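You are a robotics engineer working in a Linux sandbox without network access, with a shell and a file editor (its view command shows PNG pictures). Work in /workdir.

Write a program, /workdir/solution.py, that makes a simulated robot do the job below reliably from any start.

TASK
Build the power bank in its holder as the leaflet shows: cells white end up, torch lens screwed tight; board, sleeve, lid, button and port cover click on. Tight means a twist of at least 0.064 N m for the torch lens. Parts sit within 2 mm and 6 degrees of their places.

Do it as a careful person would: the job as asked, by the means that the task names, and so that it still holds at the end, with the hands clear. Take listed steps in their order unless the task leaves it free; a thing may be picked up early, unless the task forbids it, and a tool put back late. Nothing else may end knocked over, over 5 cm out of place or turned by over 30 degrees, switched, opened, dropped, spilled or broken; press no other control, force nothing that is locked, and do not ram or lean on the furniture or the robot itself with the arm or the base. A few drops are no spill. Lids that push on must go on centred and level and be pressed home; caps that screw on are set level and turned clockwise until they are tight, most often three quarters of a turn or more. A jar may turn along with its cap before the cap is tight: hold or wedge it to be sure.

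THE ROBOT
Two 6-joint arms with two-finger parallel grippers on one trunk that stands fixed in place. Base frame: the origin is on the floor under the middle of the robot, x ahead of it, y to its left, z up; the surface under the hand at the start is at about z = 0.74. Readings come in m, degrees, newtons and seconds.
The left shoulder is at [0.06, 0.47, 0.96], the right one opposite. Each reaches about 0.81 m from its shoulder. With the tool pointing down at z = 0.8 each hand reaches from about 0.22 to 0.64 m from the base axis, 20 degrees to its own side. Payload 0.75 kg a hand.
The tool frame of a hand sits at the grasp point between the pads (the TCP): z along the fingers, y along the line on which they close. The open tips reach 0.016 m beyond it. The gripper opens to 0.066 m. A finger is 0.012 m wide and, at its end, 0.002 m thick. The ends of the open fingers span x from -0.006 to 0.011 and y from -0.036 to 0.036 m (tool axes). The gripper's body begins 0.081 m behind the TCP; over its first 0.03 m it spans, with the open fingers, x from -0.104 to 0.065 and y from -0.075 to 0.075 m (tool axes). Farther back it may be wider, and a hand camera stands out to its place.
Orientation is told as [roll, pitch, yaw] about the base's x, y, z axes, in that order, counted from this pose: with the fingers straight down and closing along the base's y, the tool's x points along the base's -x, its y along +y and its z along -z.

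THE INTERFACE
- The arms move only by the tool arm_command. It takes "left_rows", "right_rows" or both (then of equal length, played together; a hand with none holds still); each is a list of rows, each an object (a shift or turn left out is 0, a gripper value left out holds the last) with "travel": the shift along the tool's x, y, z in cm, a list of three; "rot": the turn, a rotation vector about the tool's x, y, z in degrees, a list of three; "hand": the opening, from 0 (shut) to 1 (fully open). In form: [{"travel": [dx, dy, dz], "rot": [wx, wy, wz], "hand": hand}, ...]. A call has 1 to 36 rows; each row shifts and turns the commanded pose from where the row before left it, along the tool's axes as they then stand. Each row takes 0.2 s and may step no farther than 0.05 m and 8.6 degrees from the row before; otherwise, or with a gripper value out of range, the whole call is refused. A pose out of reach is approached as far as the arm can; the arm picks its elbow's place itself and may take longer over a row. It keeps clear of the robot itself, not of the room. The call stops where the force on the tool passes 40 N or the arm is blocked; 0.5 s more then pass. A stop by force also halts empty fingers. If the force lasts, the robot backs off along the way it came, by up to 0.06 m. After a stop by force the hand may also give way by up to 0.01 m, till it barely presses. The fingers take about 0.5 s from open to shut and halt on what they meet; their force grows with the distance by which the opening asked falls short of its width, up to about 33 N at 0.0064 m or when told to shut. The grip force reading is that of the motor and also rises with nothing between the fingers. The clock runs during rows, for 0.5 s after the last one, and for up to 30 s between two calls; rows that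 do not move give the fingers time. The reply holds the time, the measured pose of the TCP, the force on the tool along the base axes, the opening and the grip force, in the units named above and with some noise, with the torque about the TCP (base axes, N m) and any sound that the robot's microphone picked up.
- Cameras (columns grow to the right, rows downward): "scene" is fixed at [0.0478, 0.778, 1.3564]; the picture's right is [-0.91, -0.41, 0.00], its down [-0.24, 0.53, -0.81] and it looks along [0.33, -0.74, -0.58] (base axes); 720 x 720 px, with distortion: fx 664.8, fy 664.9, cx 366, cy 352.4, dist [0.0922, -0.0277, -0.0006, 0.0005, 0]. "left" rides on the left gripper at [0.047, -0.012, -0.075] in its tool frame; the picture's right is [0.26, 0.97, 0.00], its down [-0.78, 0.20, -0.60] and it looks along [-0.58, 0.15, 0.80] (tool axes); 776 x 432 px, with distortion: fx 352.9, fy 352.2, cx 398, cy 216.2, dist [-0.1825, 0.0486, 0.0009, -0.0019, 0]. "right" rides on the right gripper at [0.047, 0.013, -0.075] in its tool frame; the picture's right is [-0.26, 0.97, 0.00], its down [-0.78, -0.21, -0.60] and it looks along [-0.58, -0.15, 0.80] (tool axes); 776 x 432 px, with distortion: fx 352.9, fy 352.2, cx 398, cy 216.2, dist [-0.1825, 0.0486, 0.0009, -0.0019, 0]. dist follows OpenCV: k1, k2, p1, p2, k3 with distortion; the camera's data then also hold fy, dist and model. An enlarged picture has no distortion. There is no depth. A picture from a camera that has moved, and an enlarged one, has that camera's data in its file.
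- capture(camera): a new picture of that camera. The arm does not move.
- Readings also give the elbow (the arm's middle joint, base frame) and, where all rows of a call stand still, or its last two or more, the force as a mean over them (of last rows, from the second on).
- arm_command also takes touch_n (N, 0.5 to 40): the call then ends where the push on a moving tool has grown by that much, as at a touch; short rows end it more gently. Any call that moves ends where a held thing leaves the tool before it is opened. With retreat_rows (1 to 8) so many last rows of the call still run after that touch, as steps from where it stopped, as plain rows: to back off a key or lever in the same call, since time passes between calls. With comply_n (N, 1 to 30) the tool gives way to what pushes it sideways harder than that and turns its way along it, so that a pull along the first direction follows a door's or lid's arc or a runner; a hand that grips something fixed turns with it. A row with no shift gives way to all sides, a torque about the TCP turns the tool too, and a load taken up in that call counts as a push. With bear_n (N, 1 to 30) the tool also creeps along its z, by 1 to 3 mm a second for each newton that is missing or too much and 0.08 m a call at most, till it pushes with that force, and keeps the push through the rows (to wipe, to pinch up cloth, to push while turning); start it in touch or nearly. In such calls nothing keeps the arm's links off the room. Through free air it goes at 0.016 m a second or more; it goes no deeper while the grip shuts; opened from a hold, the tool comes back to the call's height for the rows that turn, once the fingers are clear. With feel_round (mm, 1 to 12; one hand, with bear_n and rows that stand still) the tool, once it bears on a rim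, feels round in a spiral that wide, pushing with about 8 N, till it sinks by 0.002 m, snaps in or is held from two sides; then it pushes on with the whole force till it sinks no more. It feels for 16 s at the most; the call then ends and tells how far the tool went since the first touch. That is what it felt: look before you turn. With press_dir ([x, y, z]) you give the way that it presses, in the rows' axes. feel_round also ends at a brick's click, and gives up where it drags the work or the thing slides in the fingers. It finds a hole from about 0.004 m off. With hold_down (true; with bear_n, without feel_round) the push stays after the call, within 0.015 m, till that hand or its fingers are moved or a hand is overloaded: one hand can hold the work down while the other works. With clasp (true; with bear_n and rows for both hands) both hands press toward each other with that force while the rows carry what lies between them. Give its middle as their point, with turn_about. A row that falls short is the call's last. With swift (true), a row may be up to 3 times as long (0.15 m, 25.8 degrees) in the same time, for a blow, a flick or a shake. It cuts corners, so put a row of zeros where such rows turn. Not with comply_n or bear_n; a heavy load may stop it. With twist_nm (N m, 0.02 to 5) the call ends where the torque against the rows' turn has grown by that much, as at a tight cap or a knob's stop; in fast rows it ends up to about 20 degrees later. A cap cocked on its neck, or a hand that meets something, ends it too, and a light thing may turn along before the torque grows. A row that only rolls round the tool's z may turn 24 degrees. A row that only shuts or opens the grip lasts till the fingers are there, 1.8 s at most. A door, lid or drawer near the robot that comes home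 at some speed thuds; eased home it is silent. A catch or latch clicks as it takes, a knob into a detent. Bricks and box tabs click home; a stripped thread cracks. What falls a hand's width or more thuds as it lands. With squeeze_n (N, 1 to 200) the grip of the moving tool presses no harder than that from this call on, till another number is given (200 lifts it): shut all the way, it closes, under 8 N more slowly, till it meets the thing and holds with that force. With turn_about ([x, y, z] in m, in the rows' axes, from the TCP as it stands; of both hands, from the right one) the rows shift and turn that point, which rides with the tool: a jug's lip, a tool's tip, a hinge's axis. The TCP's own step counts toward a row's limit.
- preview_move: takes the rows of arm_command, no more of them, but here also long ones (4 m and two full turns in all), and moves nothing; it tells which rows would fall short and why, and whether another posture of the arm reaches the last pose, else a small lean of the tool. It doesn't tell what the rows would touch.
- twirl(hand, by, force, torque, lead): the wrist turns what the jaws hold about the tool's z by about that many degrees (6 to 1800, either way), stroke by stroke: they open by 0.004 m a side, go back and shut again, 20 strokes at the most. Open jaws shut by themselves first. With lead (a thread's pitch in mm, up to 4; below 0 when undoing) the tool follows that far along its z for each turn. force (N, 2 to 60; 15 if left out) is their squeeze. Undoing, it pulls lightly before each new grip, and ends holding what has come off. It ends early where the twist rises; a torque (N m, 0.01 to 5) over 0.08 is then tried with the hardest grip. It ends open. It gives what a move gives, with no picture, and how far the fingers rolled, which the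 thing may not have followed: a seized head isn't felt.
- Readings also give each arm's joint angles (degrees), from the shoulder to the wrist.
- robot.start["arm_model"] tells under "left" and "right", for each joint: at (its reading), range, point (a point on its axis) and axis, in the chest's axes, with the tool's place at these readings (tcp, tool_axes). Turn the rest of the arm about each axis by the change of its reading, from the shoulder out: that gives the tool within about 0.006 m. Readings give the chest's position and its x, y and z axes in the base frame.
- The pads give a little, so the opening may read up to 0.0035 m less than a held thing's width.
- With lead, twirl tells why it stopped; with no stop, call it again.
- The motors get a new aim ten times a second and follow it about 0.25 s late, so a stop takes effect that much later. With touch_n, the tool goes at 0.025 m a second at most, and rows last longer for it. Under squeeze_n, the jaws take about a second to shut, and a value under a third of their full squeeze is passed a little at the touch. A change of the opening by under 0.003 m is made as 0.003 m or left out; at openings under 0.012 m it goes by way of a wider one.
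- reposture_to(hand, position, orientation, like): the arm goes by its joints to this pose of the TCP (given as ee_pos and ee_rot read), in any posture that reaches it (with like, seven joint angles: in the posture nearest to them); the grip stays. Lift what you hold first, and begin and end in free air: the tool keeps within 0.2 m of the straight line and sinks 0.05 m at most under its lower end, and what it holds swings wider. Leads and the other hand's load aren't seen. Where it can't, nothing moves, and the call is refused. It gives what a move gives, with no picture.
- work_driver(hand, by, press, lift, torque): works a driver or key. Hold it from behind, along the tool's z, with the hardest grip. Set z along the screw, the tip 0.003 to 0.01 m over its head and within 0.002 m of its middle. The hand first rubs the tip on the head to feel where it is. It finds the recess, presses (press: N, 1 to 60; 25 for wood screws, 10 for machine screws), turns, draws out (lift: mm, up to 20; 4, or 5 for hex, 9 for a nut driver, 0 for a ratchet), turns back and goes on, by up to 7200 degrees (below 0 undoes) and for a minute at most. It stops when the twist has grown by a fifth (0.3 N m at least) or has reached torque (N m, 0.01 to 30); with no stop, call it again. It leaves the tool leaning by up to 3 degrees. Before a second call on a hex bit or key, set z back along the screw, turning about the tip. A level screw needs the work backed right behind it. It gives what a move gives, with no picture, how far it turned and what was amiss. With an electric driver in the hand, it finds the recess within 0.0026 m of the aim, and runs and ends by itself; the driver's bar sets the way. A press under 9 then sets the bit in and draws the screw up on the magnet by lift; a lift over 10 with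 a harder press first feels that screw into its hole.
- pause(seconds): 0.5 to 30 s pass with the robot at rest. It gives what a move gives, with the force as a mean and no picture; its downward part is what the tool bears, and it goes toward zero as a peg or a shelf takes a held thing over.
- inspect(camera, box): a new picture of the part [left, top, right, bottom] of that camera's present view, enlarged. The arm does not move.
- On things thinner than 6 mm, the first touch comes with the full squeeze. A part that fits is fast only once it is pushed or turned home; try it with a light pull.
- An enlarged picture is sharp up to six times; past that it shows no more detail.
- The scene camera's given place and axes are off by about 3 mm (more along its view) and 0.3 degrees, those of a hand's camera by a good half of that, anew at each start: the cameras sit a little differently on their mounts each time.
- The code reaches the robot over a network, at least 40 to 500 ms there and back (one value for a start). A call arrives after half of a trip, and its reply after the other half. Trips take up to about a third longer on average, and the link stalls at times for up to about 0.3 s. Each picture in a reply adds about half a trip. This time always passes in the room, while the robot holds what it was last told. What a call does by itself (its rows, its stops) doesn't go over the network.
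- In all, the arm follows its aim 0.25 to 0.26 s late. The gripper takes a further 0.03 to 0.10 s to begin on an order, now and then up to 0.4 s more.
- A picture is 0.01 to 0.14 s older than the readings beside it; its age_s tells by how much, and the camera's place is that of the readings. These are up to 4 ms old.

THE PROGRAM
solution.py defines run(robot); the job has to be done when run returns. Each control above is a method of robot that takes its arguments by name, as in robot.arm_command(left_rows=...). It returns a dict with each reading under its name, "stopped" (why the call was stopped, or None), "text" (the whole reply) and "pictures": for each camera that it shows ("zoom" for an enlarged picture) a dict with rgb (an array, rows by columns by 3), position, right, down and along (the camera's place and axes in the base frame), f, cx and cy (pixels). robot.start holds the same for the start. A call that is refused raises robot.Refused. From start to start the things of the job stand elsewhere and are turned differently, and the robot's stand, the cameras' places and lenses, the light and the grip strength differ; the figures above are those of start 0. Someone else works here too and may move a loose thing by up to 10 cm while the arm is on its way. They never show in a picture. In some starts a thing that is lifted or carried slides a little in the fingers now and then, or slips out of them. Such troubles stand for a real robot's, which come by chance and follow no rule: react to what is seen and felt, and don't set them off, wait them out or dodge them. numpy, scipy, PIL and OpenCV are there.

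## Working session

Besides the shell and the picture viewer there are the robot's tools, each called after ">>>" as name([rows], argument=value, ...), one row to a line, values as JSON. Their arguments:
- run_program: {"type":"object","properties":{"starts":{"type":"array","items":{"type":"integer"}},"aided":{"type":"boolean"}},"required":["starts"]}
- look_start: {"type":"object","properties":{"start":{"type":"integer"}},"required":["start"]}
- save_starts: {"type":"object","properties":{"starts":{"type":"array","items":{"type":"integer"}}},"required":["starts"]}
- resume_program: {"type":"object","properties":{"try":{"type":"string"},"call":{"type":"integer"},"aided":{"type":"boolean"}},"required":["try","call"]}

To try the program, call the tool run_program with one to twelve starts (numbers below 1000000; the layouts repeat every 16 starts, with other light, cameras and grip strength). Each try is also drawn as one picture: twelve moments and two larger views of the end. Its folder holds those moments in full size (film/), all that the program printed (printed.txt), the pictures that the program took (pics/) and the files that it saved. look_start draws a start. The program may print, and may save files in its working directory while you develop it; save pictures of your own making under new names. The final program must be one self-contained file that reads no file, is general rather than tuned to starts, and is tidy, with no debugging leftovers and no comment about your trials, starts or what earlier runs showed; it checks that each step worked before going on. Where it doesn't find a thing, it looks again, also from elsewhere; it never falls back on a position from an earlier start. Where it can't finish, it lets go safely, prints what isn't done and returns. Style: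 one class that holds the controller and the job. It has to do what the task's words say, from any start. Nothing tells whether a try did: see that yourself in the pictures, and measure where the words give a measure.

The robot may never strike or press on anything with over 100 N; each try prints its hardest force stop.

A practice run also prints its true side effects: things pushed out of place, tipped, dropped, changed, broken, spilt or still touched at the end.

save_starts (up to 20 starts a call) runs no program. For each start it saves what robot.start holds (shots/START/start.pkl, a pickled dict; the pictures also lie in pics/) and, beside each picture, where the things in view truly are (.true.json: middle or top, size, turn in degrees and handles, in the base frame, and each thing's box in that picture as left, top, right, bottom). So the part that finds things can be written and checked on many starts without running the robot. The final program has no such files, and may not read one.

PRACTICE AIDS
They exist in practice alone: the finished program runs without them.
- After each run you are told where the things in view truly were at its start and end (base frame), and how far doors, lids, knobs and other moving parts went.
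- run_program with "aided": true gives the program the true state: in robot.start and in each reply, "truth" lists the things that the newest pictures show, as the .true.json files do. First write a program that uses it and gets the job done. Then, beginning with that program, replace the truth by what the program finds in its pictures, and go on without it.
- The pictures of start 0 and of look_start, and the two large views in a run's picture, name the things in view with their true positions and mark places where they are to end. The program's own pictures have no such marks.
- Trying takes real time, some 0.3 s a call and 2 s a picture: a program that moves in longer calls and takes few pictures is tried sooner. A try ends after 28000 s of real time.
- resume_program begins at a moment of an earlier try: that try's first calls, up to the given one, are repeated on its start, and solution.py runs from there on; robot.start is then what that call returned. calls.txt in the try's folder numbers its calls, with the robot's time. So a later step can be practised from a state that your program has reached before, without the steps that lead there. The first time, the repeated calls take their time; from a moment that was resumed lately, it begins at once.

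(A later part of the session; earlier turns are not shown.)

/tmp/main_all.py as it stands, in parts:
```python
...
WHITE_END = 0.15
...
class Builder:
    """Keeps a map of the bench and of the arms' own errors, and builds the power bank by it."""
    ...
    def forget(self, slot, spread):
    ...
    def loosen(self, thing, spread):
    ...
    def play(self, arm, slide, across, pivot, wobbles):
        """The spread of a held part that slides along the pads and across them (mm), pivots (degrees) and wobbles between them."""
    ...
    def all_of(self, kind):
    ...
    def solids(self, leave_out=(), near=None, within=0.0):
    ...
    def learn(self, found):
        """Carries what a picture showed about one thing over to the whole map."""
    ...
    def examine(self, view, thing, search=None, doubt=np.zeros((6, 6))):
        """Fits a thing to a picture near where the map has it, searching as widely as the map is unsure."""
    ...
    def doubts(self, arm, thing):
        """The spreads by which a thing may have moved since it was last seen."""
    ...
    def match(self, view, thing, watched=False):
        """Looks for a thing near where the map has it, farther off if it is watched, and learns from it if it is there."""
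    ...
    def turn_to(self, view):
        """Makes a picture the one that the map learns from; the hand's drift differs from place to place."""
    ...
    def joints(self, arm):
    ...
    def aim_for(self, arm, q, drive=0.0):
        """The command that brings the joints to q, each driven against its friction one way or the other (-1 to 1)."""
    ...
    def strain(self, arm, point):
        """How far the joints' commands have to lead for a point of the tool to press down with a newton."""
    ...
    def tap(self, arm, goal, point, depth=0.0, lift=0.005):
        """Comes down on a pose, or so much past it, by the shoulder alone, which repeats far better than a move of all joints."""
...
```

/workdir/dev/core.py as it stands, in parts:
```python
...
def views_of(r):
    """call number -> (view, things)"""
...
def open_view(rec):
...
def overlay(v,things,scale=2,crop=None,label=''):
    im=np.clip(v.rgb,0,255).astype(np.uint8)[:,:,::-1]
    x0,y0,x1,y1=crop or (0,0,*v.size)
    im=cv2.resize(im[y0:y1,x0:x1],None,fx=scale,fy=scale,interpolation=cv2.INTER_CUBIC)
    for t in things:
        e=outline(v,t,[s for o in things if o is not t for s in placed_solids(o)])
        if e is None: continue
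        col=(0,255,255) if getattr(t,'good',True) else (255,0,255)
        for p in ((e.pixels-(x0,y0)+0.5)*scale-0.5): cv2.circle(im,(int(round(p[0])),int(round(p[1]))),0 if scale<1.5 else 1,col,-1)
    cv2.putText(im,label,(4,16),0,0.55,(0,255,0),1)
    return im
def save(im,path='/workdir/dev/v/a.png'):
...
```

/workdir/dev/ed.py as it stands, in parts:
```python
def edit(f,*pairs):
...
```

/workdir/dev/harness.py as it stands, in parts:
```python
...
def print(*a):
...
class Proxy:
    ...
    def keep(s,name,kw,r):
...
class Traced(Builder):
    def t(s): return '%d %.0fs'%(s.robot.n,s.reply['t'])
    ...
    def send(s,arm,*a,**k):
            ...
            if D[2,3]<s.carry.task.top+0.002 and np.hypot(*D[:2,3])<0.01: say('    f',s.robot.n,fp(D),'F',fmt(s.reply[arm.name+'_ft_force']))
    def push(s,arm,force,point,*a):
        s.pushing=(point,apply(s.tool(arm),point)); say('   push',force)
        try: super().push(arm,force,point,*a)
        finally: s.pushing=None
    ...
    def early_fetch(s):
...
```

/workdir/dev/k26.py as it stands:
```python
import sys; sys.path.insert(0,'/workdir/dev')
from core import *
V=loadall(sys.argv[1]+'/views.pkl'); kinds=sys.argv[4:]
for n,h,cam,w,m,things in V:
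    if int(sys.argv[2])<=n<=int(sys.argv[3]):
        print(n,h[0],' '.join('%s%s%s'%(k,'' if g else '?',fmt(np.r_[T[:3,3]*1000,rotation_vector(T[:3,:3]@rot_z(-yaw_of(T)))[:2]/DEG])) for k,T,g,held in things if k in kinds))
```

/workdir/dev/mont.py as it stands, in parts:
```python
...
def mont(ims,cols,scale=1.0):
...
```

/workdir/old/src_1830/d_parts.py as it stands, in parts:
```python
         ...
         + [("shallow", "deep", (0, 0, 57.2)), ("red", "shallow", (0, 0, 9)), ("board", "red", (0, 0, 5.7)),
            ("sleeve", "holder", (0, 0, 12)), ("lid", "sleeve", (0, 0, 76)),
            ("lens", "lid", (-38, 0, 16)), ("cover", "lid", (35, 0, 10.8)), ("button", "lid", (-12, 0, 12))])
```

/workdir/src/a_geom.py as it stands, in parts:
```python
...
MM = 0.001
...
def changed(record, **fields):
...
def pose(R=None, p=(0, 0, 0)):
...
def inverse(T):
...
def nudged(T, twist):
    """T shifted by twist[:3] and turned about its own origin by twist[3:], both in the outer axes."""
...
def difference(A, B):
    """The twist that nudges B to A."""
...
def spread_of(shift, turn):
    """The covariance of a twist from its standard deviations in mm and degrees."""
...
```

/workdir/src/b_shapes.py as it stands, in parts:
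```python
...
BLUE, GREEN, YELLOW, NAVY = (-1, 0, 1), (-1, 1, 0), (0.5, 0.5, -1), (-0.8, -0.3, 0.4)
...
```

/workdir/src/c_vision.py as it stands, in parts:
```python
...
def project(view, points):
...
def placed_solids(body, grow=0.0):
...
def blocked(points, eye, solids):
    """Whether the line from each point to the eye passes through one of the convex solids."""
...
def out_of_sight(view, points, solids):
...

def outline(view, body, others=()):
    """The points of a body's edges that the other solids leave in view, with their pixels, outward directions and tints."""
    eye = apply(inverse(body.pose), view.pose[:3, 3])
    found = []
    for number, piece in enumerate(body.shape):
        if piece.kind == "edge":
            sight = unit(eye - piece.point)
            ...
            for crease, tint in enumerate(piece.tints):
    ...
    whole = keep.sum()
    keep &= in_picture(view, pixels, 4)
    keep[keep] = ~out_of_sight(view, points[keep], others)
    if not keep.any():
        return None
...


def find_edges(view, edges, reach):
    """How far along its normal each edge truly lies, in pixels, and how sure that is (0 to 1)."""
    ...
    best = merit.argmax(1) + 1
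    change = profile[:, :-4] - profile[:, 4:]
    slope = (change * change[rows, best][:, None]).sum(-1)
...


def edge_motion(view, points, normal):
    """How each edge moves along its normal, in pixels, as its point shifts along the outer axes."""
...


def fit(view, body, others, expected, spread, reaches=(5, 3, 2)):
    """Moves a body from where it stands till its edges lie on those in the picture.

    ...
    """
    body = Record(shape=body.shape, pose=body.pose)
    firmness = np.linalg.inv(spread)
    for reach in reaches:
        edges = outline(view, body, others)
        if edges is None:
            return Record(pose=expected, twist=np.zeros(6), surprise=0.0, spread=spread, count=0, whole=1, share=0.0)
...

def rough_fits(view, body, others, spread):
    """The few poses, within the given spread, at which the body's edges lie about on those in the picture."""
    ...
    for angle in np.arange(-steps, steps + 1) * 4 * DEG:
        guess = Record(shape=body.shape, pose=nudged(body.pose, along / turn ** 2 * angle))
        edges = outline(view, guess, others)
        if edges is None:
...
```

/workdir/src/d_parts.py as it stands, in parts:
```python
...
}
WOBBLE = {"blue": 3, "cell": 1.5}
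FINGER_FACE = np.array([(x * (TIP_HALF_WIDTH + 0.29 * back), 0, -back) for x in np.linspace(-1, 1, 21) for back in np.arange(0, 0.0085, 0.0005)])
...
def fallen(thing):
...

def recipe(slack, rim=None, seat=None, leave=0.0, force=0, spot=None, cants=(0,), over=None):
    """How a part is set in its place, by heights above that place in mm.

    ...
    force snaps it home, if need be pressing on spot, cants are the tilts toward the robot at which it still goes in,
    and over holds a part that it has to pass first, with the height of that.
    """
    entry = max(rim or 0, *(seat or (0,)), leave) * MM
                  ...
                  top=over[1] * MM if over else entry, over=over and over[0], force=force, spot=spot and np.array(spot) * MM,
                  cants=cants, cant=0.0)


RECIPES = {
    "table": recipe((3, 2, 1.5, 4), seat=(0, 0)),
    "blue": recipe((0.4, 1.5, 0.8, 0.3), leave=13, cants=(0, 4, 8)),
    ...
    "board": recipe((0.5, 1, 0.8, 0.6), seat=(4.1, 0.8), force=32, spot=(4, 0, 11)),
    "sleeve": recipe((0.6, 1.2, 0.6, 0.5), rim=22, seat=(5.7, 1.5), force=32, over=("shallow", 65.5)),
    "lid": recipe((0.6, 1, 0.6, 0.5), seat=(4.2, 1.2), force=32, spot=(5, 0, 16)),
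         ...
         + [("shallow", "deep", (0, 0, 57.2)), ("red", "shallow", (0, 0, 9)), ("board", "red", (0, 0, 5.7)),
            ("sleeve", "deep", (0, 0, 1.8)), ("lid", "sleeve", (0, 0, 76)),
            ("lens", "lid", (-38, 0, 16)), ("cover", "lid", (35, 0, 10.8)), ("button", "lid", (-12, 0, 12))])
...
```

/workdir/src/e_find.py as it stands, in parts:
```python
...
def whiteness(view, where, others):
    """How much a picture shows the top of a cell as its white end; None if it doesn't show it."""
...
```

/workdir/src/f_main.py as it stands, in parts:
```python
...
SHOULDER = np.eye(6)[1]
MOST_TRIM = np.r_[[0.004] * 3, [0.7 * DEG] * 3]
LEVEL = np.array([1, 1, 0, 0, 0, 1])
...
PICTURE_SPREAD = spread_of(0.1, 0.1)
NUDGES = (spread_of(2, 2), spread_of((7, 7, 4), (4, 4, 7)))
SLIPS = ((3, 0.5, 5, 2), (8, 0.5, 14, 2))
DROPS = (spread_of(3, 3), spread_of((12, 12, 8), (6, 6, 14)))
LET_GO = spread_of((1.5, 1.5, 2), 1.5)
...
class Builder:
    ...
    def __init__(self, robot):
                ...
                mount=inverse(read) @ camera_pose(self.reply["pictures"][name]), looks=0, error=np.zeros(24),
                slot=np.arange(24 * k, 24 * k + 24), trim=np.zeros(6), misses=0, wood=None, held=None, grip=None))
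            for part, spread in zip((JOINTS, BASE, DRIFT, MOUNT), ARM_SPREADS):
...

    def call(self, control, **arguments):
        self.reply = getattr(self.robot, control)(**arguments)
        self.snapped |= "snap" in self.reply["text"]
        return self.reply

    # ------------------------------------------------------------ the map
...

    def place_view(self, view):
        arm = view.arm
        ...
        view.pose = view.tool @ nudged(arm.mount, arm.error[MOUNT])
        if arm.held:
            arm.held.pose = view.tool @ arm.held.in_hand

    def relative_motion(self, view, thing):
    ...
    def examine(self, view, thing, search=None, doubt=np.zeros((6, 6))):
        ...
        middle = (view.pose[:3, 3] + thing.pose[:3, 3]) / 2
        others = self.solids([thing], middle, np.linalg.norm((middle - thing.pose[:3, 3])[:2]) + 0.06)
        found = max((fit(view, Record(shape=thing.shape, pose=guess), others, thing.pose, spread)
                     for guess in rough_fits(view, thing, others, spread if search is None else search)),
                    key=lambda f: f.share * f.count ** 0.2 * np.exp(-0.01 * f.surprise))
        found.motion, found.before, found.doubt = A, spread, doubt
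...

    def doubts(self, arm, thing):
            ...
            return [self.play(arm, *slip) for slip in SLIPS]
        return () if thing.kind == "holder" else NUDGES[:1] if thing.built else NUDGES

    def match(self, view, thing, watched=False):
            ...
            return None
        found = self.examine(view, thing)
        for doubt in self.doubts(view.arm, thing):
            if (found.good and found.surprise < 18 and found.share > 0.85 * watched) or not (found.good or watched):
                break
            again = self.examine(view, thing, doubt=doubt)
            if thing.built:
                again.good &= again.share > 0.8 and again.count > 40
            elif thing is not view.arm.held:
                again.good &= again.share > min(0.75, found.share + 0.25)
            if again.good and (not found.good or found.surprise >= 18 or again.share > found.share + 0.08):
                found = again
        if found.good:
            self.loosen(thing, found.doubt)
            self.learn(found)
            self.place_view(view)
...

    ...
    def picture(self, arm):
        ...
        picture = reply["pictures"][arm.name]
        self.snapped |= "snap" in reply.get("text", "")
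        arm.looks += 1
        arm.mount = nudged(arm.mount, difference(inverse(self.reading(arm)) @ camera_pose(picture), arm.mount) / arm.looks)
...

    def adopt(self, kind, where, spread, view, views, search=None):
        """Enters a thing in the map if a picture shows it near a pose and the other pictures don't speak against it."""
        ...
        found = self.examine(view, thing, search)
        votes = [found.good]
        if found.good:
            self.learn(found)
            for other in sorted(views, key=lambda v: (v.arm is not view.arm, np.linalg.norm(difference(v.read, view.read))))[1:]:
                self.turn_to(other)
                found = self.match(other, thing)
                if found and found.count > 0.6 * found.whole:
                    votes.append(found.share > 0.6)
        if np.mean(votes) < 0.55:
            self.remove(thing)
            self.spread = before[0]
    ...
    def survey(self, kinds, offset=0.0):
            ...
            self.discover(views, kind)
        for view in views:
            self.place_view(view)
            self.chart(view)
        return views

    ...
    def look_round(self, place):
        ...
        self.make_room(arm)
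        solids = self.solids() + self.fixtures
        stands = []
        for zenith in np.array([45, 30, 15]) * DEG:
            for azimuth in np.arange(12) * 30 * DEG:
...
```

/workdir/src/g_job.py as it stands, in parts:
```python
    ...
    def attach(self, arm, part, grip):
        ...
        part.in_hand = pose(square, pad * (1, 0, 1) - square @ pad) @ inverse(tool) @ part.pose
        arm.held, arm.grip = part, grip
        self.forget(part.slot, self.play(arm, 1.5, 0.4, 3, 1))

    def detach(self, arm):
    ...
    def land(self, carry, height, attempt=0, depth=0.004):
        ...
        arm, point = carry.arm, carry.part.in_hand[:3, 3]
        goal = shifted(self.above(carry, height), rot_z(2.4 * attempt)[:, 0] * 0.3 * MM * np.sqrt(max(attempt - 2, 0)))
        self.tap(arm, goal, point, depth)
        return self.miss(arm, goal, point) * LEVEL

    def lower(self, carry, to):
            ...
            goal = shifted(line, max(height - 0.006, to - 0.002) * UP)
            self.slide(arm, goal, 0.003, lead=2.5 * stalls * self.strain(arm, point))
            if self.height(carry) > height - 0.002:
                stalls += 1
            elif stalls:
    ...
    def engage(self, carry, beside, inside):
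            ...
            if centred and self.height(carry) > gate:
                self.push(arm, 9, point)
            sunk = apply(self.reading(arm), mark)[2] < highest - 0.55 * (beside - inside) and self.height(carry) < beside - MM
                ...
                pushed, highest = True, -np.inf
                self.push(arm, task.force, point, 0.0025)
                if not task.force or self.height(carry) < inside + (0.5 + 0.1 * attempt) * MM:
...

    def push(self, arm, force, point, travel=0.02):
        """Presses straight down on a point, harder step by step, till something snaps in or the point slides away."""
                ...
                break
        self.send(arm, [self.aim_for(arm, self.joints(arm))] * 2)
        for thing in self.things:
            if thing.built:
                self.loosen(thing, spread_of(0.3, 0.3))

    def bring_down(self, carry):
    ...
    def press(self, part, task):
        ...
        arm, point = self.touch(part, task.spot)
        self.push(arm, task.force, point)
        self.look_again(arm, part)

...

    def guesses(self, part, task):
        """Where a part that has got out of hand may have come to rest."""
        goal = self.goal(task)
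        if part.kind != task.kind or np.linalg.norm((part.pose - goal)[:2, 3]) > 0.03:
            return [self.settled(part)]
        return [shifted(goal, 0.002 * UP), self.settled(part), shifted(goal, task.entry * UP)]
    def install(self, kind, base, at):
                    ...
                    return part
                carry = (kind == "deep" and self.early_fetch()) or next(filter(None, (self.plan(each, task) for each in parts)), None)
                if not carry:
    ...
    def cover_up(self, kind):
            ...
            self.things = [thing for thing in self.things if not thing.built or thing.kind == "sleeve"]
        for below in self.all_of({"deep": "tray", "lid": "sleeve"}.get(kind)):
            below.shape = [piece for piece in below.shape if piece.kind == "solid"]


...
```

```bash
cd /workdir; python3 dev/show.py runs/031_start88 88 108 143 402 -s 1 -k 2; sed -n 100,125p runs/031_start88/log.txt | cut -c1-150 | grep -v "look [lr]  *$"
```

```text
202 316s look r tray:203/0.96/1 
205 322s look r tray:155/1.00/2 
205 322s FOUND [319.6 -59.8 739.6 -0.1 0.0 45.0] cpu 2
205 322s PLAN deep [319.6 -59.8 739.6 -0.1 0.0 45.0] right direct cost 1.0 lean 8 at [0.0 0.0 18.0] cpu 1.5
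208 330s look r tray:80/1.00/0 deep:304/1.00/1 
210 332s look r tray:72/1.00/0 deep:296/1.00/1 
212 333s look r tray?:6/0.50/0 deep:290/1.00/1 
215 339s steer 3 [0.8 2.5 1.2 0.3 -0.1 0.0] [-0.3 1.1 0.4 0.1 0.1 0.0]
216 340s attach deep width 42.8 33.2
218 341s look r tray:58/1.00/0 deep:287/0.93/2 hand[-0.1 0.5 -0.3 -0.0 0.1 -0.1]
221 349s look r tray?:0/0.00/0 deep:287/0.87/0 hand[-0.2 0.6 -0.3 -0.1 0.1 -0.1]
223 351s look r tray?:0/0.00/0 deep:287/0.95/0 hand[-0.2 0.6 -0.3 0.0 0.1 -0.1]
225 352s look r tray:31/0.65/4 deep:287/0.95/0 hand[-0.2 0.6 -0.3 -0.0 0.0 -0.0]
    f 226 [-0.9 0.8 7.0 0.3 0.0 -0.1] F [-0.9 -1.9 6.8]
    f 227 [-0.5 -0.2 7.2 0.2 0.0 0.0] F [-2.6 -2.7 5.6]
    f 228 [0.2 0.8 7.0 0.1 0.0 0.1] F [-3.9 -4.6 6.4]
230 359s look r tray?:0/0.00/0 deep:287/0.95/0 hand[-0.2 0.6 -0.3 -0.0 0.1 -0.0]
    f 231 [1.1 0.3 7.3 -0.0 -0.1 -0.1] F [-4.6 -4.0 5.7]
    f 232 [-0.4 -2.9 3.8 -0.1 -0.1 0.2] F [-1.4 -0.7 0.9]
    f 233 [-0.4 -2.7 -0.0 -0.0 -0.1 0.2] F [-0.4 0.3 4.4]
    f 234 [-0.2 -3.6 -2.9 -0.0 -0.0 0.1] F [2.4 0.4 1.4]
236 366s look r tray:88/0.51/6 deep:299/0.96/1 
236 366s REL deep [0.8 -0.9 0.1 0.1 0.3 0.2] 
236 366s PLAN cell [436.8 48.9 743.7 -0.2 -0.2 0.9] right direct cost 1.5 lean -24 at [0.0 0.0 58.6] cpu 0.7
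239 375s look r cell:11/0.91/0 deep:273/0.99/4 
239 375s PLAN cell [436.8 48.9 743.6 -0.2 -0.2 0.9] right direct cost 1.5 lean -24 at [0.0 0.0 58.6] cpu 0.6
```

View /workdir/dev/v/a.png

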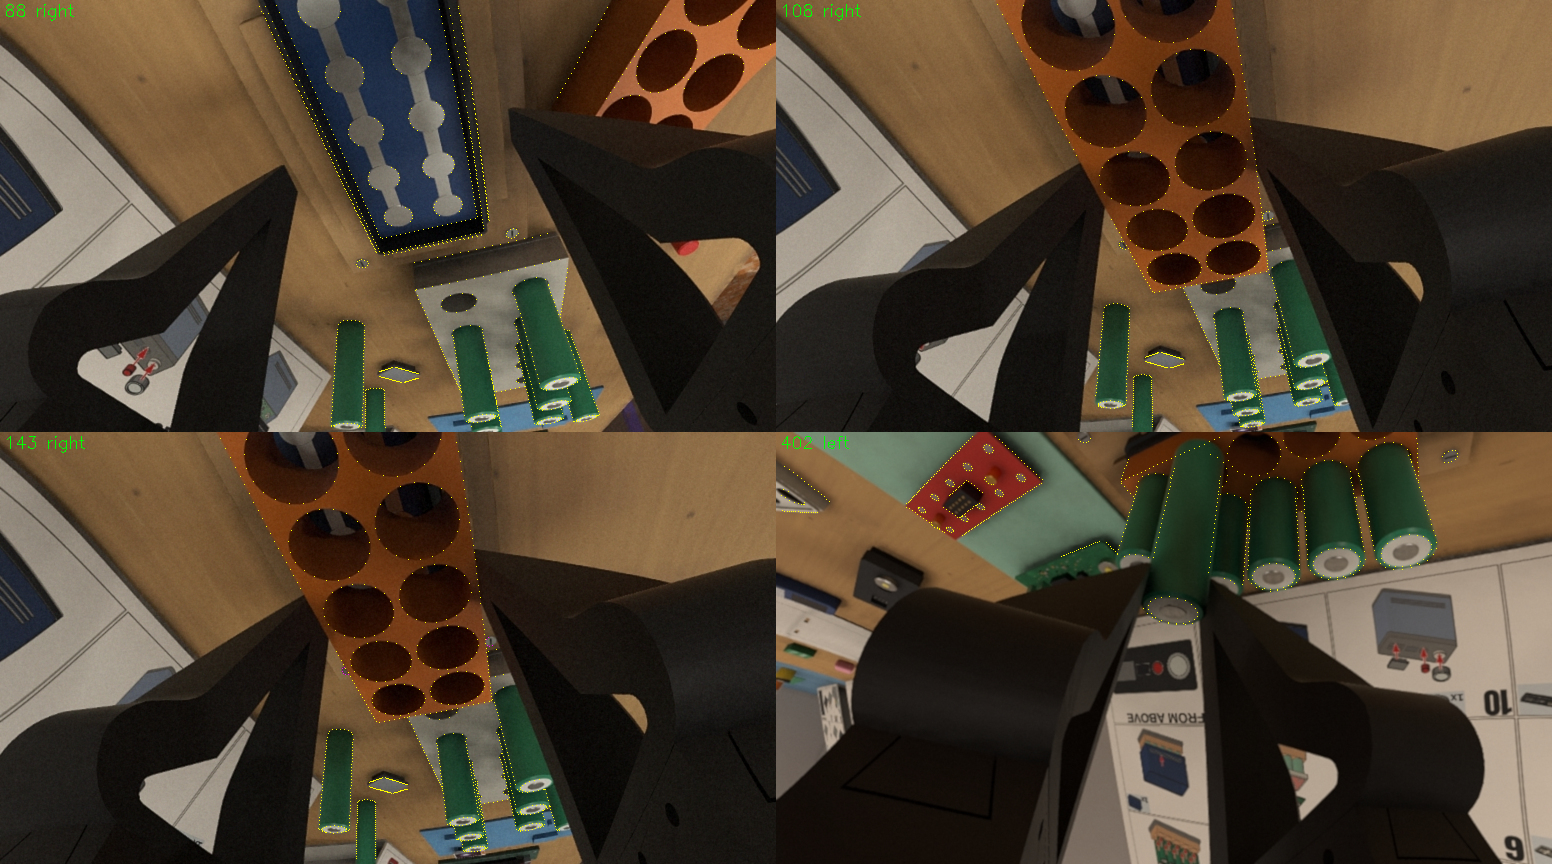

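```bash
cd /workdir; python3 dev/k26.py runs/031_start88 60 240 tray holder | cut -c1-150 | awk 'NR<22 || NR%4==0'; python3 dev/k26.py runs/031_start88 385 420 deep holder| cut -c1-150
```

```text
60 r holder?[479.2 -56.5 740.0 -0.1 -0.0] tray[479.2 -56.0 740.0 -0.1 0.0]
62 r holder?[479.2 -56.5 740.0 -0.1 -0.0] tray[479.2 -56.0 740.0 -0.1 0.0]
66 r holder?[479.0 -56.4 740.0 -0.1 -0.0] tray?[479.1 -56.0 740.0 -0.1 0.0]
69 r holder?[479.1 -56.5 740.0 -0.1 -0.0] tray?[479.1 -56.0 740.0 -0.1 0.0]
71 r holder[479.1 -56.5 740.0 -0.1 -0.0] tray?[479.1 -56.0 740.0 -0.1 0.0]
73 r holder?[479.1 -56.5 740.0 -0.1 -0.0] tray[479.0 -56.1 740.0 -0.1 0.0]
83 r holder[479.1 -56.5 740.0 -0.1 -0.0] tray[479.0 -56.0 740.0 -0.1 -0.0]
86 r holder[479.0 -56.5 740.0 -0.1 -0.0] tray[478.9 -56.0 740.0 -0.1 -0.0]
88 r holder[479.0 -56.6 740.0 -0.1 -0.0] tray[478.9 -56.0 740.0 -0.1 -0.0]
91 r holder[479.0 -56.5 740.0 -0.1 -0.0] tray[479.0 -56.0 740.0 -0.1 -0.0]
93 r holder[479.0 -56.5 740.0 -0.1 -0.0] tray[479.0 -56.0 740.0 -0.1 -0.0]
95 r holder[479.0 -56.5 740.0 -0.1 -0.0] tray[478.4 -56.9 740.8 -0.5 0.1]
101 r holder[479.0 -56.5 740.0 -0.1 -0.0] tray[473.3 -56.8 742.8 -2.9 1.5]
104 r holder?[479.0 -56.5 740.0 -0.1 -0.0] tray?[473.3 -56.8 742.8 -2.9 1.5]
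106 r holder?[479.0 -56.5 740.0 -0.1 -0.0] tray?[473.3 -56.8 742.8 -2.9 1.5]
108 r holder[479.0 -56.5 740.0 -0.1 -0.0] tray?[473.3 -56.8 742.8 -2.9 1.5]
114 r holder[479.1 -56.5 740.0 -0.1 -0.0] tray?[473.3 -56.8 742.8 -2.9 1.5]
120 r holder?[479.1 -56.5 740.0 -0.1 -0.0] tray?[473.3 -56.8 742.8 -2.9 1.5]
123 r holder[479.1 -56.5 740.0 -0.1 -0.0] tray?[473.3 -56.8 742.8 -2.9 1.5]
128 r holder?[479.1 -56.5 740.0 -0.1 -0.0] tray?[473.3 -56.8 742.8 -2.9 1.5]
133 r holder[479.1 -56.5 740.0 -0.1 -0.0] tray?[473.3 -56.8 742.8 -2.9 1.5]
148 r holder[479.1 -56.5 740.0 -0.1 -0.0] tray?[473.4 -56.8 742.8 -2.9 1.5]
168 r holder[479.2 -56.5 740.0 -0.1 -0.0] tray?[473.4 -56.8 742.8 -2.9 1.4]
184 r holder[479.1 -56.5 740.0 -0.1 -0.0] tray[474.4 -57.9 743.9 -2.7 -0.5]
199 r holder[478.7 -56.9 740.0 -0.1 -0.0] tray[479.7 -56.2 740.0 -0.3 0.1]
210 r holder[478.7 -56.9 740.0 -0.1 -0.0] tray[479.6 -56.3 740.0 -0.2 0.2]
223 r holder?[478.7 -56.9 740.0 -0.1 -0.0] tray?[479.6 -56.3 740.0 -0.2 0.2]
239 r holder[478.7 -56.9 740.0 -0.1 -0.0] tray?[479.6 -56.2 740.1 -0.2 0.2]
385 l holder?[478.8 -56.6 740.0 -0.1 -0.0] deep[478.1 -56.2 750.3 0.0 0.2]
389 l holder[478.8 -56.6 740.0 -0.1 -0.0] deep[478.1 -56.2 750.2 0.0 0.3]
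391 l holder?[478.8 -56.6 740.0 -0.1 -0.0] deep?[478.0 -56.2 750.2 -0.0 0.3]
395 l holder[478.8 -56.6 740.0 -0.1 -0.0] deep?[478.0 -56.2 750.2 -0.0 0.3]
398 l holder?[478.8 -56.6 740.0 -0.1 -0.0] deep?[478.0 -56.2 750.2 -0.0 0.3]
400 l holder?[478.8 -56.6 740.0 -0.1 -0.0] deep[478.0 -56.0 750.3 0.0 0.3]
402 l holder[478.8 -56.6 740.0 -0.1 -0.0] deep[478.0 -56.0 750.3 0.0 0.3]
408 l holder[478.8 -56.6 740.0 -0.1 -0.0] deep[478.0 -55.9 750.4 0.0 0.3]
412 l holder?[478.8 -56.6 740.0 -0.1 -0.0] deep[478.0 -55.9 750.4 0.0 0.3]
417 l holder[478.8 -56.6 740.0 -0.1 -0.0] deep[478.0 -56.0 750.3 0.0 0.3]
```

```bash
cd /workdir; python3 dev/k29.py runs/031_*; cat dev/ed.py; cat dev/dry.py | head -60; grep -h "!.*pop\|!.*snap" runs/031_*/log.txt | sed 's/.*\[/[/' | sort | uniq -c | sort -rn | head
```

```text
blue      14 first [-0.2 0.0 -0.2 0.6 0.0 0.0] +- [0.6 0.4 0.4 1.6 0.1 0.1] then [0.0 0.0 0.0 0.0 0.0 0.0] +- [0.3 0.1 0.1 0.1 0.1 0.0]
deep      13 first [-0.1 0.1 0.0 0.0 0.0 0.0] +- [0.3 0.1 0.1 0.1 0.1 0.1] then [0.0 0.0 0.0 0.0 0.0 0.0] +- [0.0 0.0 0.0 0.0 0.0 0.0]
cell     122 first [-0.2 0.1 0.1 -0.3 -0.4 0.0] +- [0.3 0.3 0.3 0.6 0.6 0.0] then [-0.1 0.0 0.1 -0.1 -0.2 0.0] +- [0.3 0.2 0.4 0.3 0.2 0.0]
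shallow   15 first [0.0 -0.1 0.2 0.0 0.0 0.0] +- [0.3 0.3 0.4 0.1 0.1 0.1] then [0.0 0.0 0.0 0.0 0.0 0.0] +- [0.1 0.0 0.1 0.1 0.1 0.0]
red       14 first [-0.1 0.1 -0.1 -0.1 0.0 -0.1] +- [0.3 0.3 0.4 0.3 0.1 0.1] then [0.0 0.0 0.0 0.1 0.1 0.0] +- [0.1 0.1 0.1 0.2 0.1 0.0]
sleeve    22 first [0.1 0.1 0.0 -0.1 0.1 0.1] +- [0.5 0.3 0.3 0.1 0.1 0.1] then [0.0 0.0 0.0 0.0 0.0 0.0] +- [0.1 0.0 0.1 0.0 0.0 0.0]
board     16 first [0.0 -0.1 0.1 0.1 0.1 -0.1] +- [0.6 0.4 0.5 1.0 0.2 0.5] then [0.1 0.0 0.0 0.2 0.0 0.0] +- [0.1 0.1 0.1 0.2 0.1 0.1]
lid       11 first [0.3 0.0 -0.1 0.0 -0.1 -0.3] +- [0.6 0.1 0.3 0.1 0.1 0.3] then [0.0 0.0 0.0 0.0 0.1 0.0] +- [0.0 0.0 0.0 0.1 0.1 0.0]
lens       8 first [0.5 -0.2 -0.8 -0.2 -0.3 0.0] +- [0.4 0.2 0.3 0.2 0.4 0.0] then [0.0 0.0 -0.1 -0.1 -0.1 0.0] +- [0.1 0.1 0.1 0.2 0.3 0.0]
cover      9 first [0.0 -0.3 0.0 0.0 0.0 0.1] +- [0.4 0.6 0.9 0.1 0.1 0.1] then [0.0 0.0 -2.5 0.0 -0.1 0.0] +- [0.7 0.1 0.7 0.4 1.3 0.1]
button     9 first [0.0 -0.2 0.0 0.1 0.3 0.0] +- [0.4 0.1 0.4 0.3 0.7 0.0] then [0.1 0.1 -1.4 0.0 -0.4 0.0] +- [0.1 0.1 0.6 1.2 1.8 0.0]
def edit(f,*pairs):
    p='/workdir/src/%s.py'%f if '/' not in f else '/workdir/'+f; s=open(p).read()
    for a,b in pairs:
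        assert s.count(a)==1,(f,a,s.count(a)); s=s.replace(a,b)
    open(p,'w').write(s)
# dry run of solution.py against an ideal robot whose looks always succeed, to catch slips of the pen
import sys,os,pickle,numpy as np
sys.path.insert(0,'/workdir/dev'); import p1
W=p1.world(int(sys.argv[1]) if len(sys.argv)>1 else 0)
os.makedirs('/tmp/dry',exist_ok=True); os.chdir('/tmp/dry')
exec(compile(open('/workdir/solution.py').read(),'/workdir/solution.py','exec'))
from scipy.spatial.transform import Rotation as Ro
class Dry:
    Refused=ValueError
    def __init__(s):
        s.start=W.robot.start; s.T={h:read_pose(s.start,h) for h in HANDS}; s.M={h:inverse(s.T[h])@camera_pose(s.start['pictures'][h]) for h in HANDS}; s.r={k:v for k,v in s.start.items() if k not in('arm_model','pictures')}; s.r['stopped']=None; s.r['text']=''
    def arm_command(s,**kw):
        if 'twist_nm' in kw and s.c>=4: kw={k:v[:1] if k.endswith('rows') else v for k,v in kw.items()}
        for h in HANDS:
            for row in kw.get(h+'_rows',[]):
                assert np.linalg.norm(row['travel'])<5 and np.linalg.norm(row['rot'])<8.6
                s.T[h]=s.T[h]@pose(rotation(np.array(row['rot'])*DEG),np.array(row['travel'])/100); s.r['t']+=0.2
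                if 'hand' in row: s.r[h+'_width']=max(row['hand']*0.066,G[0]-0.0012)
            s.r[h+'_ee_pos']=s.T[h][:3,3].copy(); s.r[h+'_ee_rot']=Ro.from_matrix(s.T[h][:3,:3]@DOWN).as_euler('xyz',degrees=True)
        s.r['t']+=0.5; s.r['text']=''; s.r['stopped']='twist' if 'twist_nm' in kw and s.count()>4 else None; return dict(s.r)
    c=0
    def count(s): s.c+=1; return s.c
    def twirl(s,**kw): return dict(s.r)
    reposture_to=twirl
    def capture(s,camera):
        C=s.T[camera]@s.M[camera]; p=dict(s.start['pictures'][camera]); p.update(position=C[:3,3],right=C[:3,0],down=C[:3,1],along=C[:3,2])
        return dict(pictures={camera:p})
G=[0]
looseness=lambda s,q:(np.zeros(6),np.full(6,1e-6))
_grasp=Builder.grasp
def grasp(s,arm,part,grip,*a,**k): G[0]=grip.width; _grasp(s,arm,part,grip,*a,**k)
Builder.grasp=grasp
def survey(s,*a):
    if not s.things:
        s.view_from(s.arms[0],s.vantage(s.arms[0],(0.3,0.3,1.09),(0.4,0.3,0.74)))
        for t in W.things: t.kind=='tray' or s.add_thing(t.kind,t.pose,np.eye(6)*1e-6)
        while s.missing('cell'): s.add_thing('cell',flat_pose(0.3,0.3+0.03*s.missing('cell'),TABLE),np.eye(6)*1e-6)
        s.fixtures=W.fixtures; s.bare=W.bare
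Builder.survey=survey
Builder.match=lambda s,v,t,w=0: Record(good=True,count=50,whole=50,share=1,surprise=0,spread=np.eye(6)*1e-8)
Builder.examine=lambda *a: Record(share=1)
def push(s,arm,f,p,*a,_p=Builder.push):
    T=s.tool(arm); r=_p(s,arm,f,p,*a); s.slide(arm,T); s.snapped|=f>20 and not (arm.held and arm.held.kind in('lid','cover')); return r
Builder.push=push
run(Dry()); print(open('log.txt').read()[-1500:])
     42 ['heard: snap']
      1 ['heard: pop']
```

```bash
cd /workdir; cp -r src old/src_2020; cat > dev/k30.py <<'E'
# free fit of small held parts over the table and over the lid, by the tone curve used for the edge's middle
import sys; sys.path.insert(0,'/workdir/dev')
from core import *
import core,collections
src=open('/workdir/src/c_vision.py').read()
i=src.index('def find_edges'); j=src.index('def edge_motion')
R=collections.defaultdict(list); ims=[]
for d in sorted(glob.glob('/workdir/runs/031_*')):
    V=views_of(d); first={}
    for n in sorted(V):
        held=[t for t in V[n][5] if t[3]]
        if not held: first={}; continue
        k=held[0][0]
        if k not in('cover','button'): continue
        v,th=open_view(V[n]); h=[t for t in th if t.held][0]
        if k not in first: first[k]=[inverse(v.pose)@h.pose,0]
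        first[k][1]+=1
        if first[k][1]>4: continue
        h.pose=v.pose@first[k][0]
        others=[s for t in th if t is not h for s in placed_solids(t)]
        row=[]
        for g in (1,1.6,2.2):
            exec(src[i:j].replace('    change = profile[:, :-4]','    profile = (profile/255)**%f*255\n    change = profile[:, :-4]'%g),core.__dict__)
            f=core.fit(v,h,others,h.pose,spread_of(2,0.5)); row+=[f.twist[2]*1000,f.share]
        R[k,first[k][1]].append(row)
        if d[-2:] in('82','90') and first[k][1] in(1,3):
            c=project(v,h.pose[:3,3][None])[0].astype(int); x0=int(np.clip(c[0]-80,0,616)); y0=int(np.clip(c[1]-60,0,312))
            ims.append(overlay(v,[h],3,(x0,y0,x0+160,y0+120),'%s %d'%(d[-2:],n)))
for k in sorted(R): print(k,len(R[k]),np.median(R[k],0),np.std(R[k],0))
save(mont(ims[:8],4))
E
python3 dev/k30.py
```

```text
('button', 1) 9 [-0.    1.    0.23  1.    0.42  1.  ] [0.15 0.02 0.15 0.03 0.2  0.03]
('button', 2) 9 [1.6  1.   1.04 1.   0.59 1.  ] [0.86 0.06 0.57 0.05 0.55 0.07]
('button', 3) 9 [1.32 0.96 1.2  0.94 0.85 0.96] [0.51 0.06 0.67 0.04 0.57 0.05]
('button', 4) 2 [1.52 0.94 1.28 1.   0.5  0.92] [0.24 0.06 0.26 0.   0.   0.08]
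('cover', 1) 9 [ 0.03  0.92 -0.03  0.91 -0.09  0.92] [0.17 0.06 0.2  0.06 0.17 0.07]
('cover', 2) 9 [2.18 1.   1.74 1.   1.44 1.  ] [0.68 0.1  0.68 0.1  0.66 0.09]
('cover', 3) 9 [2.24 1.   1.77 1.   1.35 1.  ] [0.94 0.03 0.87 0.03 0.89 0.04]
('cover', 4) 8 [2.01 1.   1.35 1.   1.09 1.  ] [0.63 0.07 0.65 0.09 0.51 0.09]
```

View /workdir/dev/v/a.png

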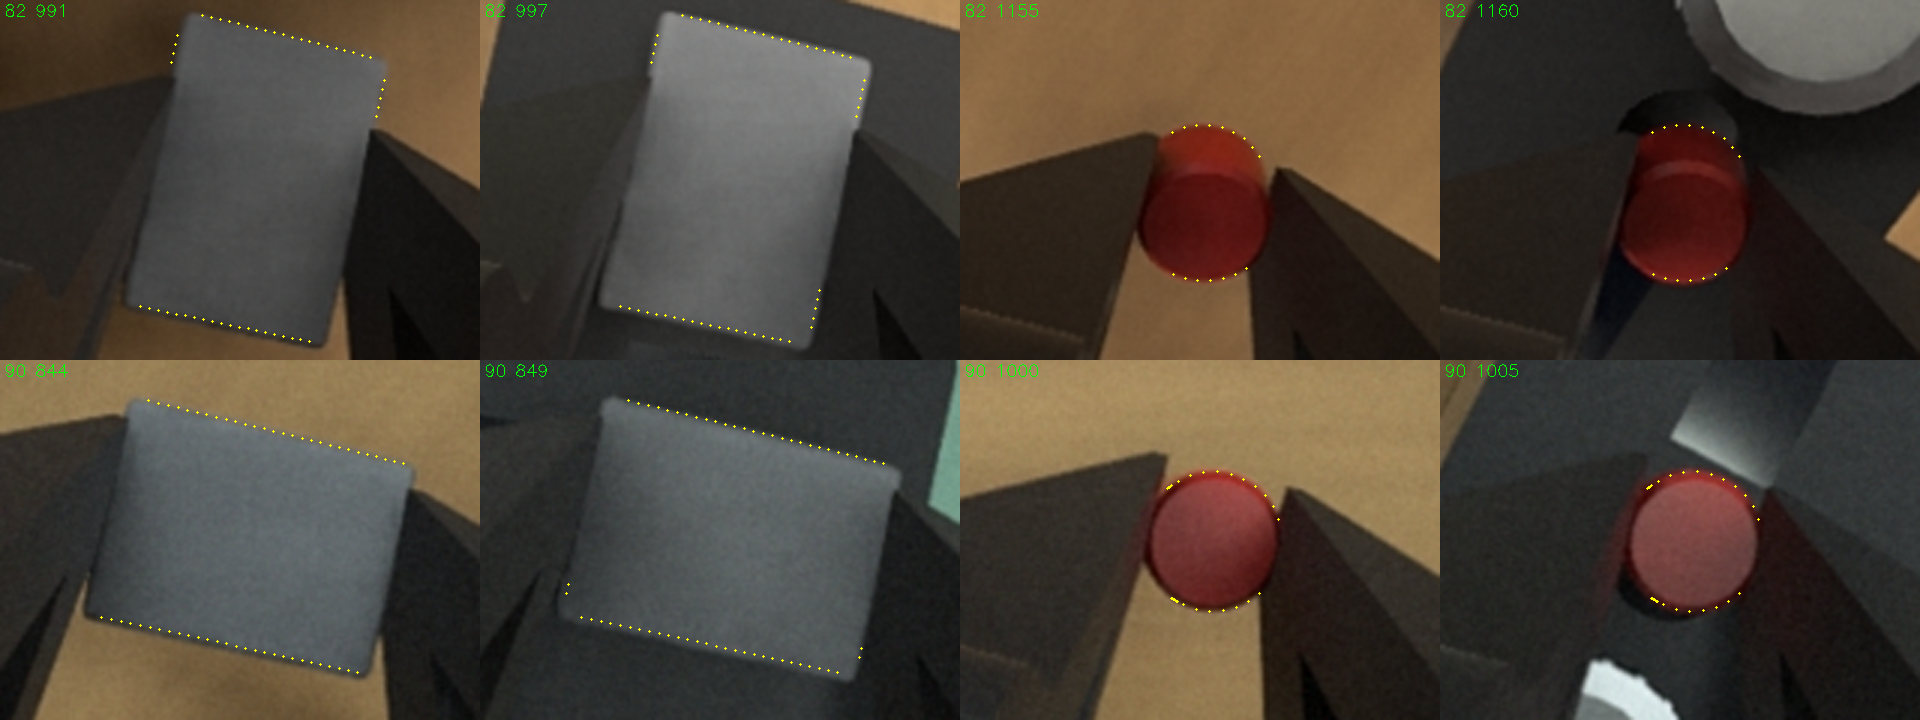

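```bash
cd /workdir; cat > /tmp/e1.py <<'E'
import sys; sys.path.insert(0,'/workdir/dev')
from ed import edit
edit('c_vision',
('''def outline(view, body, others=()):
    """The points of a body's edges that the other solids leave in view, with their pixels, outward directions and tints."""
''','''def outline(view, body):
    """The points of a body's edges that show, with their pixels, outward directions and tints.

    The body's others are the solids that may hide it, and its green ones those against which a green edge can't be told.
    """
'''),
('''    keep[keep] = ~out_of_sight(view, points[keep], others)
''','''    keep[keep] = ~out_of_sight(view, points[keep], body.others)
    green = keep & (tint == GREEN).all(1)
    keep[green] = ~blocked(2 * points[green] - view.pose[:3, 3], view.pose[:3, 3], body.green)
'''),
('def fit(view, body, others, expected, spread,','def fit(view, body, expected, spread,'),
('''    body = Record(shape=body.shape, pose=body.pose)
    firmness''','''    body = changed(body)
    firmness'''),
('        edges = outline(view, body, others)\n','        edges = outline(view, body)\n'),
('def rough_fits(view, body, others, spread):','def rough_fits(view, body, spread):'),
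('guess = Record(shape=body.shape, pose=nudged(body.pose, along / turn ** 2 * angle))','guess = changed(body, pose=nudged(body.pose, along / turn ** 2 * angle))'),
('edges = outline(view, guess, others)','edges = outline(view, guess)'),
)
edit('dev/core.py',("e=outline(v,t,[s for o in things if o is not t for s in placed_solids(o)])","e=outline(v,changed(t,others=[s for o in things if o is not t for s in placed_solids(o)],green=[]))"))
edit('d_parts',
('WOBBLE = {"blue": 3, "cell": 1.5}','WOBBLE = {"blue": 2, "board": 1.2, "cell": 1}\nSMALL_PARTS = ("lens", "cover", "button")'),
('cants=(0,), over=None):','cants=(0,), over=None, jostle=0.25):'),
('''    and over holds a part that it has to pass first, with the height of that.
''','''    over holds a part that it has to pass first, with the height of that, and jostle is how far a touch moves what is built.
'''),
('cants=cants, cant=0.0)','cants=cants, cant=0.0, jostle=jostle)'),
('over=("shallow", 65.5)),','over=("shallow", 65.5), jostle=1),'),
('"table": recipe((3, 2, 1.5, 4), seat=(0, 0)),','"table": recipe((3, 2, 1.5, 4), seat=(0, 0), jostle=0),'),
('("sleeve", "deep", (0, 0, 1.8))','("sleeve", "holder", (0, 0, 12))'),
)
edit('f_main',
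('MOST_TRIM = np.r_[[0.004] * 3,','MOST_TRIM = np.r_[[0.006] * 3,'),
('''NUDGES = (spread_of(2, 2), spread_of((7, 7, 4), (4, 4, 7)))
SLIPS = ((3, 0.5, 5, 2), (8, 0.5, 14, 2))
''','''SHIFT = spread_of((1.5, 1.5, 0.3), (0.7, 0.7, 1))
NUDGES = (spread_of((2.5, 2.5, 0.5), (1, 1, 2)), spread_of((7, 7, 4), (4, 4, 7)))
SLIPS = ((1.2, 0.3, 1.5, 1), (3, 0.5, 4, 2), (8, 0.5, 14, 2))
'''),
('''        self.snapped |= "snap" in self.reply["text"]
        return self.reply
''','''        self.listen(self.reply)
        return self.reply

    def listen(self, reply):
        """Notes whether the part at hand was last heard snapping in or popping out."""
        for sound in re.findall(r"\\b(snap|pop)\\b", reply.get("text", "")):
            self.snapped = sound == "snap"
'''),
('''        self.snapped |= "snap" in reply.get("text", "")
''','''        self.listen(reply)
'''),
('wood=None, held=None, grip=None))','wood=None, held=None, grip=None, shaken=False))'),
('''    def place_view(self, view):''','''    def green_solids(self, grow, leave_out=None):
        return [solid for thing in self.things if thing.kind in ("cell", "board") and thing is not leave_out
                for solid in placed_solids(thing, grow)]

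    def place_view(self, view):'''),
('''        others = self.solids([thing], middle, np.linalg.norm((middle - thing.pose[:3, 3])[:2]) + 0.06)
        found = max((fit(view, Record(shape=thing.shape, pose=guess), others, thing.pose, spread)
                     for guess in rough_fits(view, thing, others, spread if search is None else search)),
''','''        body = changed(thing, others=self.solids([thing], middle, np.linalg.norm((middle - thing.pose[:3, 3])[:2]) + 0.06),
                       green=self.green_solids(0.5 * MM, thing) if thing.kind == "cell" else [])
        found = max((fit(view, changed(body, pose=guess), thing.pose, spread)
                     for guess in rough_fits(view, body, spread if search is None else search)),
'''),
('''        return () if thing.kind == "holder" else NUDGES[:1] if thing.built else NUDGES
''','''        if thing.built:
            return () if thing.kind in ("tray", "deep") else (SHIFT,)
        return () if thing.kind == "holder" else NUDGES
'''),
('''        found = self.examine(view, thing)
        for doubt in self.doubts(view.arm, thing):
            if (found.good and found.surprise < 18 and found.share > 0.85 * watched) or not (found.good or watched):
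                break
            again = self.examine(view, thing, doubt=doubt)
            if thing.built:
                again.good &= again.share > 0.8 and again.count > 40
            elif thing is not view.arm.held:
                again.good &= again.share > min(0.75, found.share + 0.25)
            if again.good and (not found.good or found.surprise >= 18 or again.share > found.share + 0.08):
                found = again
        if found.good:
            self.loosen(thing, found.doubt)
''','''        found = self.examine(view, thing)
        for doubt in self.doubts(view.arm, thing):
            settled = found.good and found.surprise < 18
            if (settled and found.share > 0.85 * watched) or not (found.good or watched):
                break
            again = self.examine(view, thing, doubt=doubt)
            if thing.built:
                again.good &= again.share > 0.8 and again.count > 40
            if again.good and again.share > (max(found.share + 0.08, 0.85) if settled else min(0.75, found.share + 0.25)):
                found = again
        if found.good and (thing is not view.arm.held or view.arm.shaken or found.doubt.any()):
            view.arm.shaken &= thing is not view.arm.held
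            self.loosen(thing, found.doubt)
'''),
('''        if arm.held:
            self.loosen(arm.held, self.play(arm, 1.3, 0.1, 2, 0.33))
''',''),
('''        votes = [found.good]
        if found.good:
            self.learn(found)
            for other in sorted(views, key=lambda v: (v.arm is not view.arm, np.linalg.norm(difference(v.read, view.read))))[1:]:
                self.turn_to(other)
                found = self.match(other, thing)
                if found and found.count > 0.6 * found.whole:
                    votes.append(found.share > 0.6)
        if np.mean(votes) < 0.55:
''','''        votes = [1 if found.good else -1]
        if found.good:
            self.learn(found)
            for other in sorted(views, key=lambda v: (v.arm is not view.arm, np.linalg.norm(difference(v.read, view.read))))[1:]:
                self.turn_to(other)
                votes.append(self.vote(other, thing, self.match(other, thing)))
        if sum(votes) < 1 + (search is None):
'''),
('''    def adopt(self, kind''','''    def vote(self, view, thing, found):
        """1 if a picture bears a thing out, -1 if it speaks against it, and 0 if it shows too little of it."""
        if found and thing.kind == "cell" and not fallen(thing):
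            white = whiteness(view, thing.pose, self.solids([thing]))
            if white is not None:
                return 1 if white > WHITE_END and found.share > 0.5 else -1
        return 0 if not found or found.count <= 0.6 * found.whole else 1 if found.share > 0.6 else -1

    def adopt(self, kind'''),
('''        solids = self.solids()
        green = [solid for thing in self.things if thing.kind in ("cell", "board") for solid in placed_solids(thing, 1.5 * MM)]
''','''        solids, green = self.solids(), self.green_solids(1.5 * MM)
'''),
)
edit('g_job',
('''        arm.held, arm.grip = part, grip
        self.forget(part.slot, self.play(arm, 1.5, 0.4, 3, 1))
''','''        arm.held, arm.grip, arm.shaken = part, grip, True
        self.forget(part.slot, self.play(arm, 0.7, 0.4, 0.8, 1))

    def jostle(self, arm, task):
        """Allows for a touch having moved the held part in the fingers, and what is built."""
        if arm.held and arm.held.kind not in SMALL_PARTS:
            self.loosen(arm.held, self.play(arm, 0.2, 0.05, 0.5, 0.15))
            arm.shaken = True
        for thing in self.things:
            if thing.built and thing.kind != "tray":
                self.loosen(thing, task.jostle ** 2 * spread_of((1, 1, 0.2), 0.7))
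'''),
('* 0.3 * MM * np.sqrt(max(attempt - 2, 0)))\n        self.tap(arm, goal, point, depth)\n','* 0.4 * MM * np.sqrt(max(attempt - 2, 0)))\n        self.tap(arm, goal, point, depth)\n        self.jostle(arm, carry.task)\n'),
('''lead=2.5 * stalls * self.strain(arm, point))
''','''lead=2.5 * stalls * self.strain(arm, point))
            self.jostle(arm, carry.task)
'''),
('self.push(arm, 9, point)','self.push(arm, task, 9, point)'),
('self.push(arm, task.force, point, 0.0025)','self.push(arm, task, task.force, point, 0.0025)'),
('def push(self, arm, force, point, travel=0.02):','def push(self, arm, task, force, point, travel=0.02):'),
('''        self.send(arm, [self.aim_for(arm, self.joints(arm))] * 2)
        for thing in self.things:
            if thing.built:
                self.loosen(thing, spread_of(0.3, 0.3))
''','''        self.send(arm, [self.aim_for(arm, self.joints(arm) + 3 * strain)] * 2)
        self.jostle(arm, task)
'''),
('self.push(arm, task.force, point)\n','self.push(arm, task, task.force, point)\n'),
('''                carry = (kind == "deep" and self.early_fetch()) or''','''                if self.at_goal(part, task):
                    parts = [part]
                carry = (kind == "deep" and self.early_fetch()) or'''),
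('''    def guesses(self, part, task):
        """Where a part that has got out of hand may have come to rest."""
        goal = self.goal(task)
        if part.kind != task.kind or np.linalg.norm((part.pose - goal)[:2, 3]) > 0.03:
''','''    def at_goal(self, part, task, distance=0.016):
        return part.kind == task.kind and np.linalg.norm((part.pose - self.goal(task))[:2, 3]) < distance

    def guesses(self, part, task):
        """Where a part that has got out of hand may have come to rest."""
        goal = self.goal(task)
        if not self.at_goal(part, task, 0.03):
'''),
('''        for view in views:
            self.place_view(view)
        absent = [cell for cell in cells if all(self.examine(view, cell).share < 0.5 for view in views)]
''','''        for view in views:
            self.place_view(view)
        absent = [cell for cell in cells if sum(self.vote(view, cell, self.examine(view, cell)) for view in views) < 0]
'''),
('''        for below in self.all_of({"deep": "tray", "lid": "sleeve"}.get(kind)):
            below.shape = [piece for piece in below.shape if piece.kind == "solid"]
''','''        for below in self.things:
            if below.kind in {"deep": ("tray",), "shallow": ("deep", "cell"), "lid": ("sleeve",)}.get(kind, ()):
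                below.shape = [piece for piece in below.shape if piece.kind == "solid"]
'''),
)
edit('dev/harness.py',('''    def push(s,arm,force,point,*a):''','''    def push(s,arm,task,force,point,*a):'''),('super().push(arm,force,point,*a)','super().push(arm,task,force,point,*a)'))
edit('dev/dry.py',('def push(s,arm,f,p,*a,_p=Builder.push):','def push(s,arm,task,f,p,*a,_p=Builder.push):'),('r=_p(s,arm,f,p,*a)','r=_p(s,arm,task,f,p,*a)'),('Builder.examine=lambda *a: Record(share=1)','Builder.examine=lambda *a: Record(share=1); Builder.vote=lambda *a: 1'))
E
python3 /tmp/e1.py; sed -n 1,22p src/a_geom.py
```

```text
"""Builds the power bank in its holder, steering both arms by what their cameras see."""
from contextlib import suppress
from functools import cache
from types import SimpleNamespace as Record

import cv2
import numpy as np
from scipy.ndimage import map_coordinates, uniform_filter

MM = 0.001
DEG = np.pi / 180
HANDS = ("left", "right")
DOWN = np.diag([-1.0, 1.0, -1.0])
UP = np.array([0.0, 0.0, 1.0])


def changed(record, **fields):
    return Record(**vars(record) | fields)


# ---------------------------------------------------------------- poses
```

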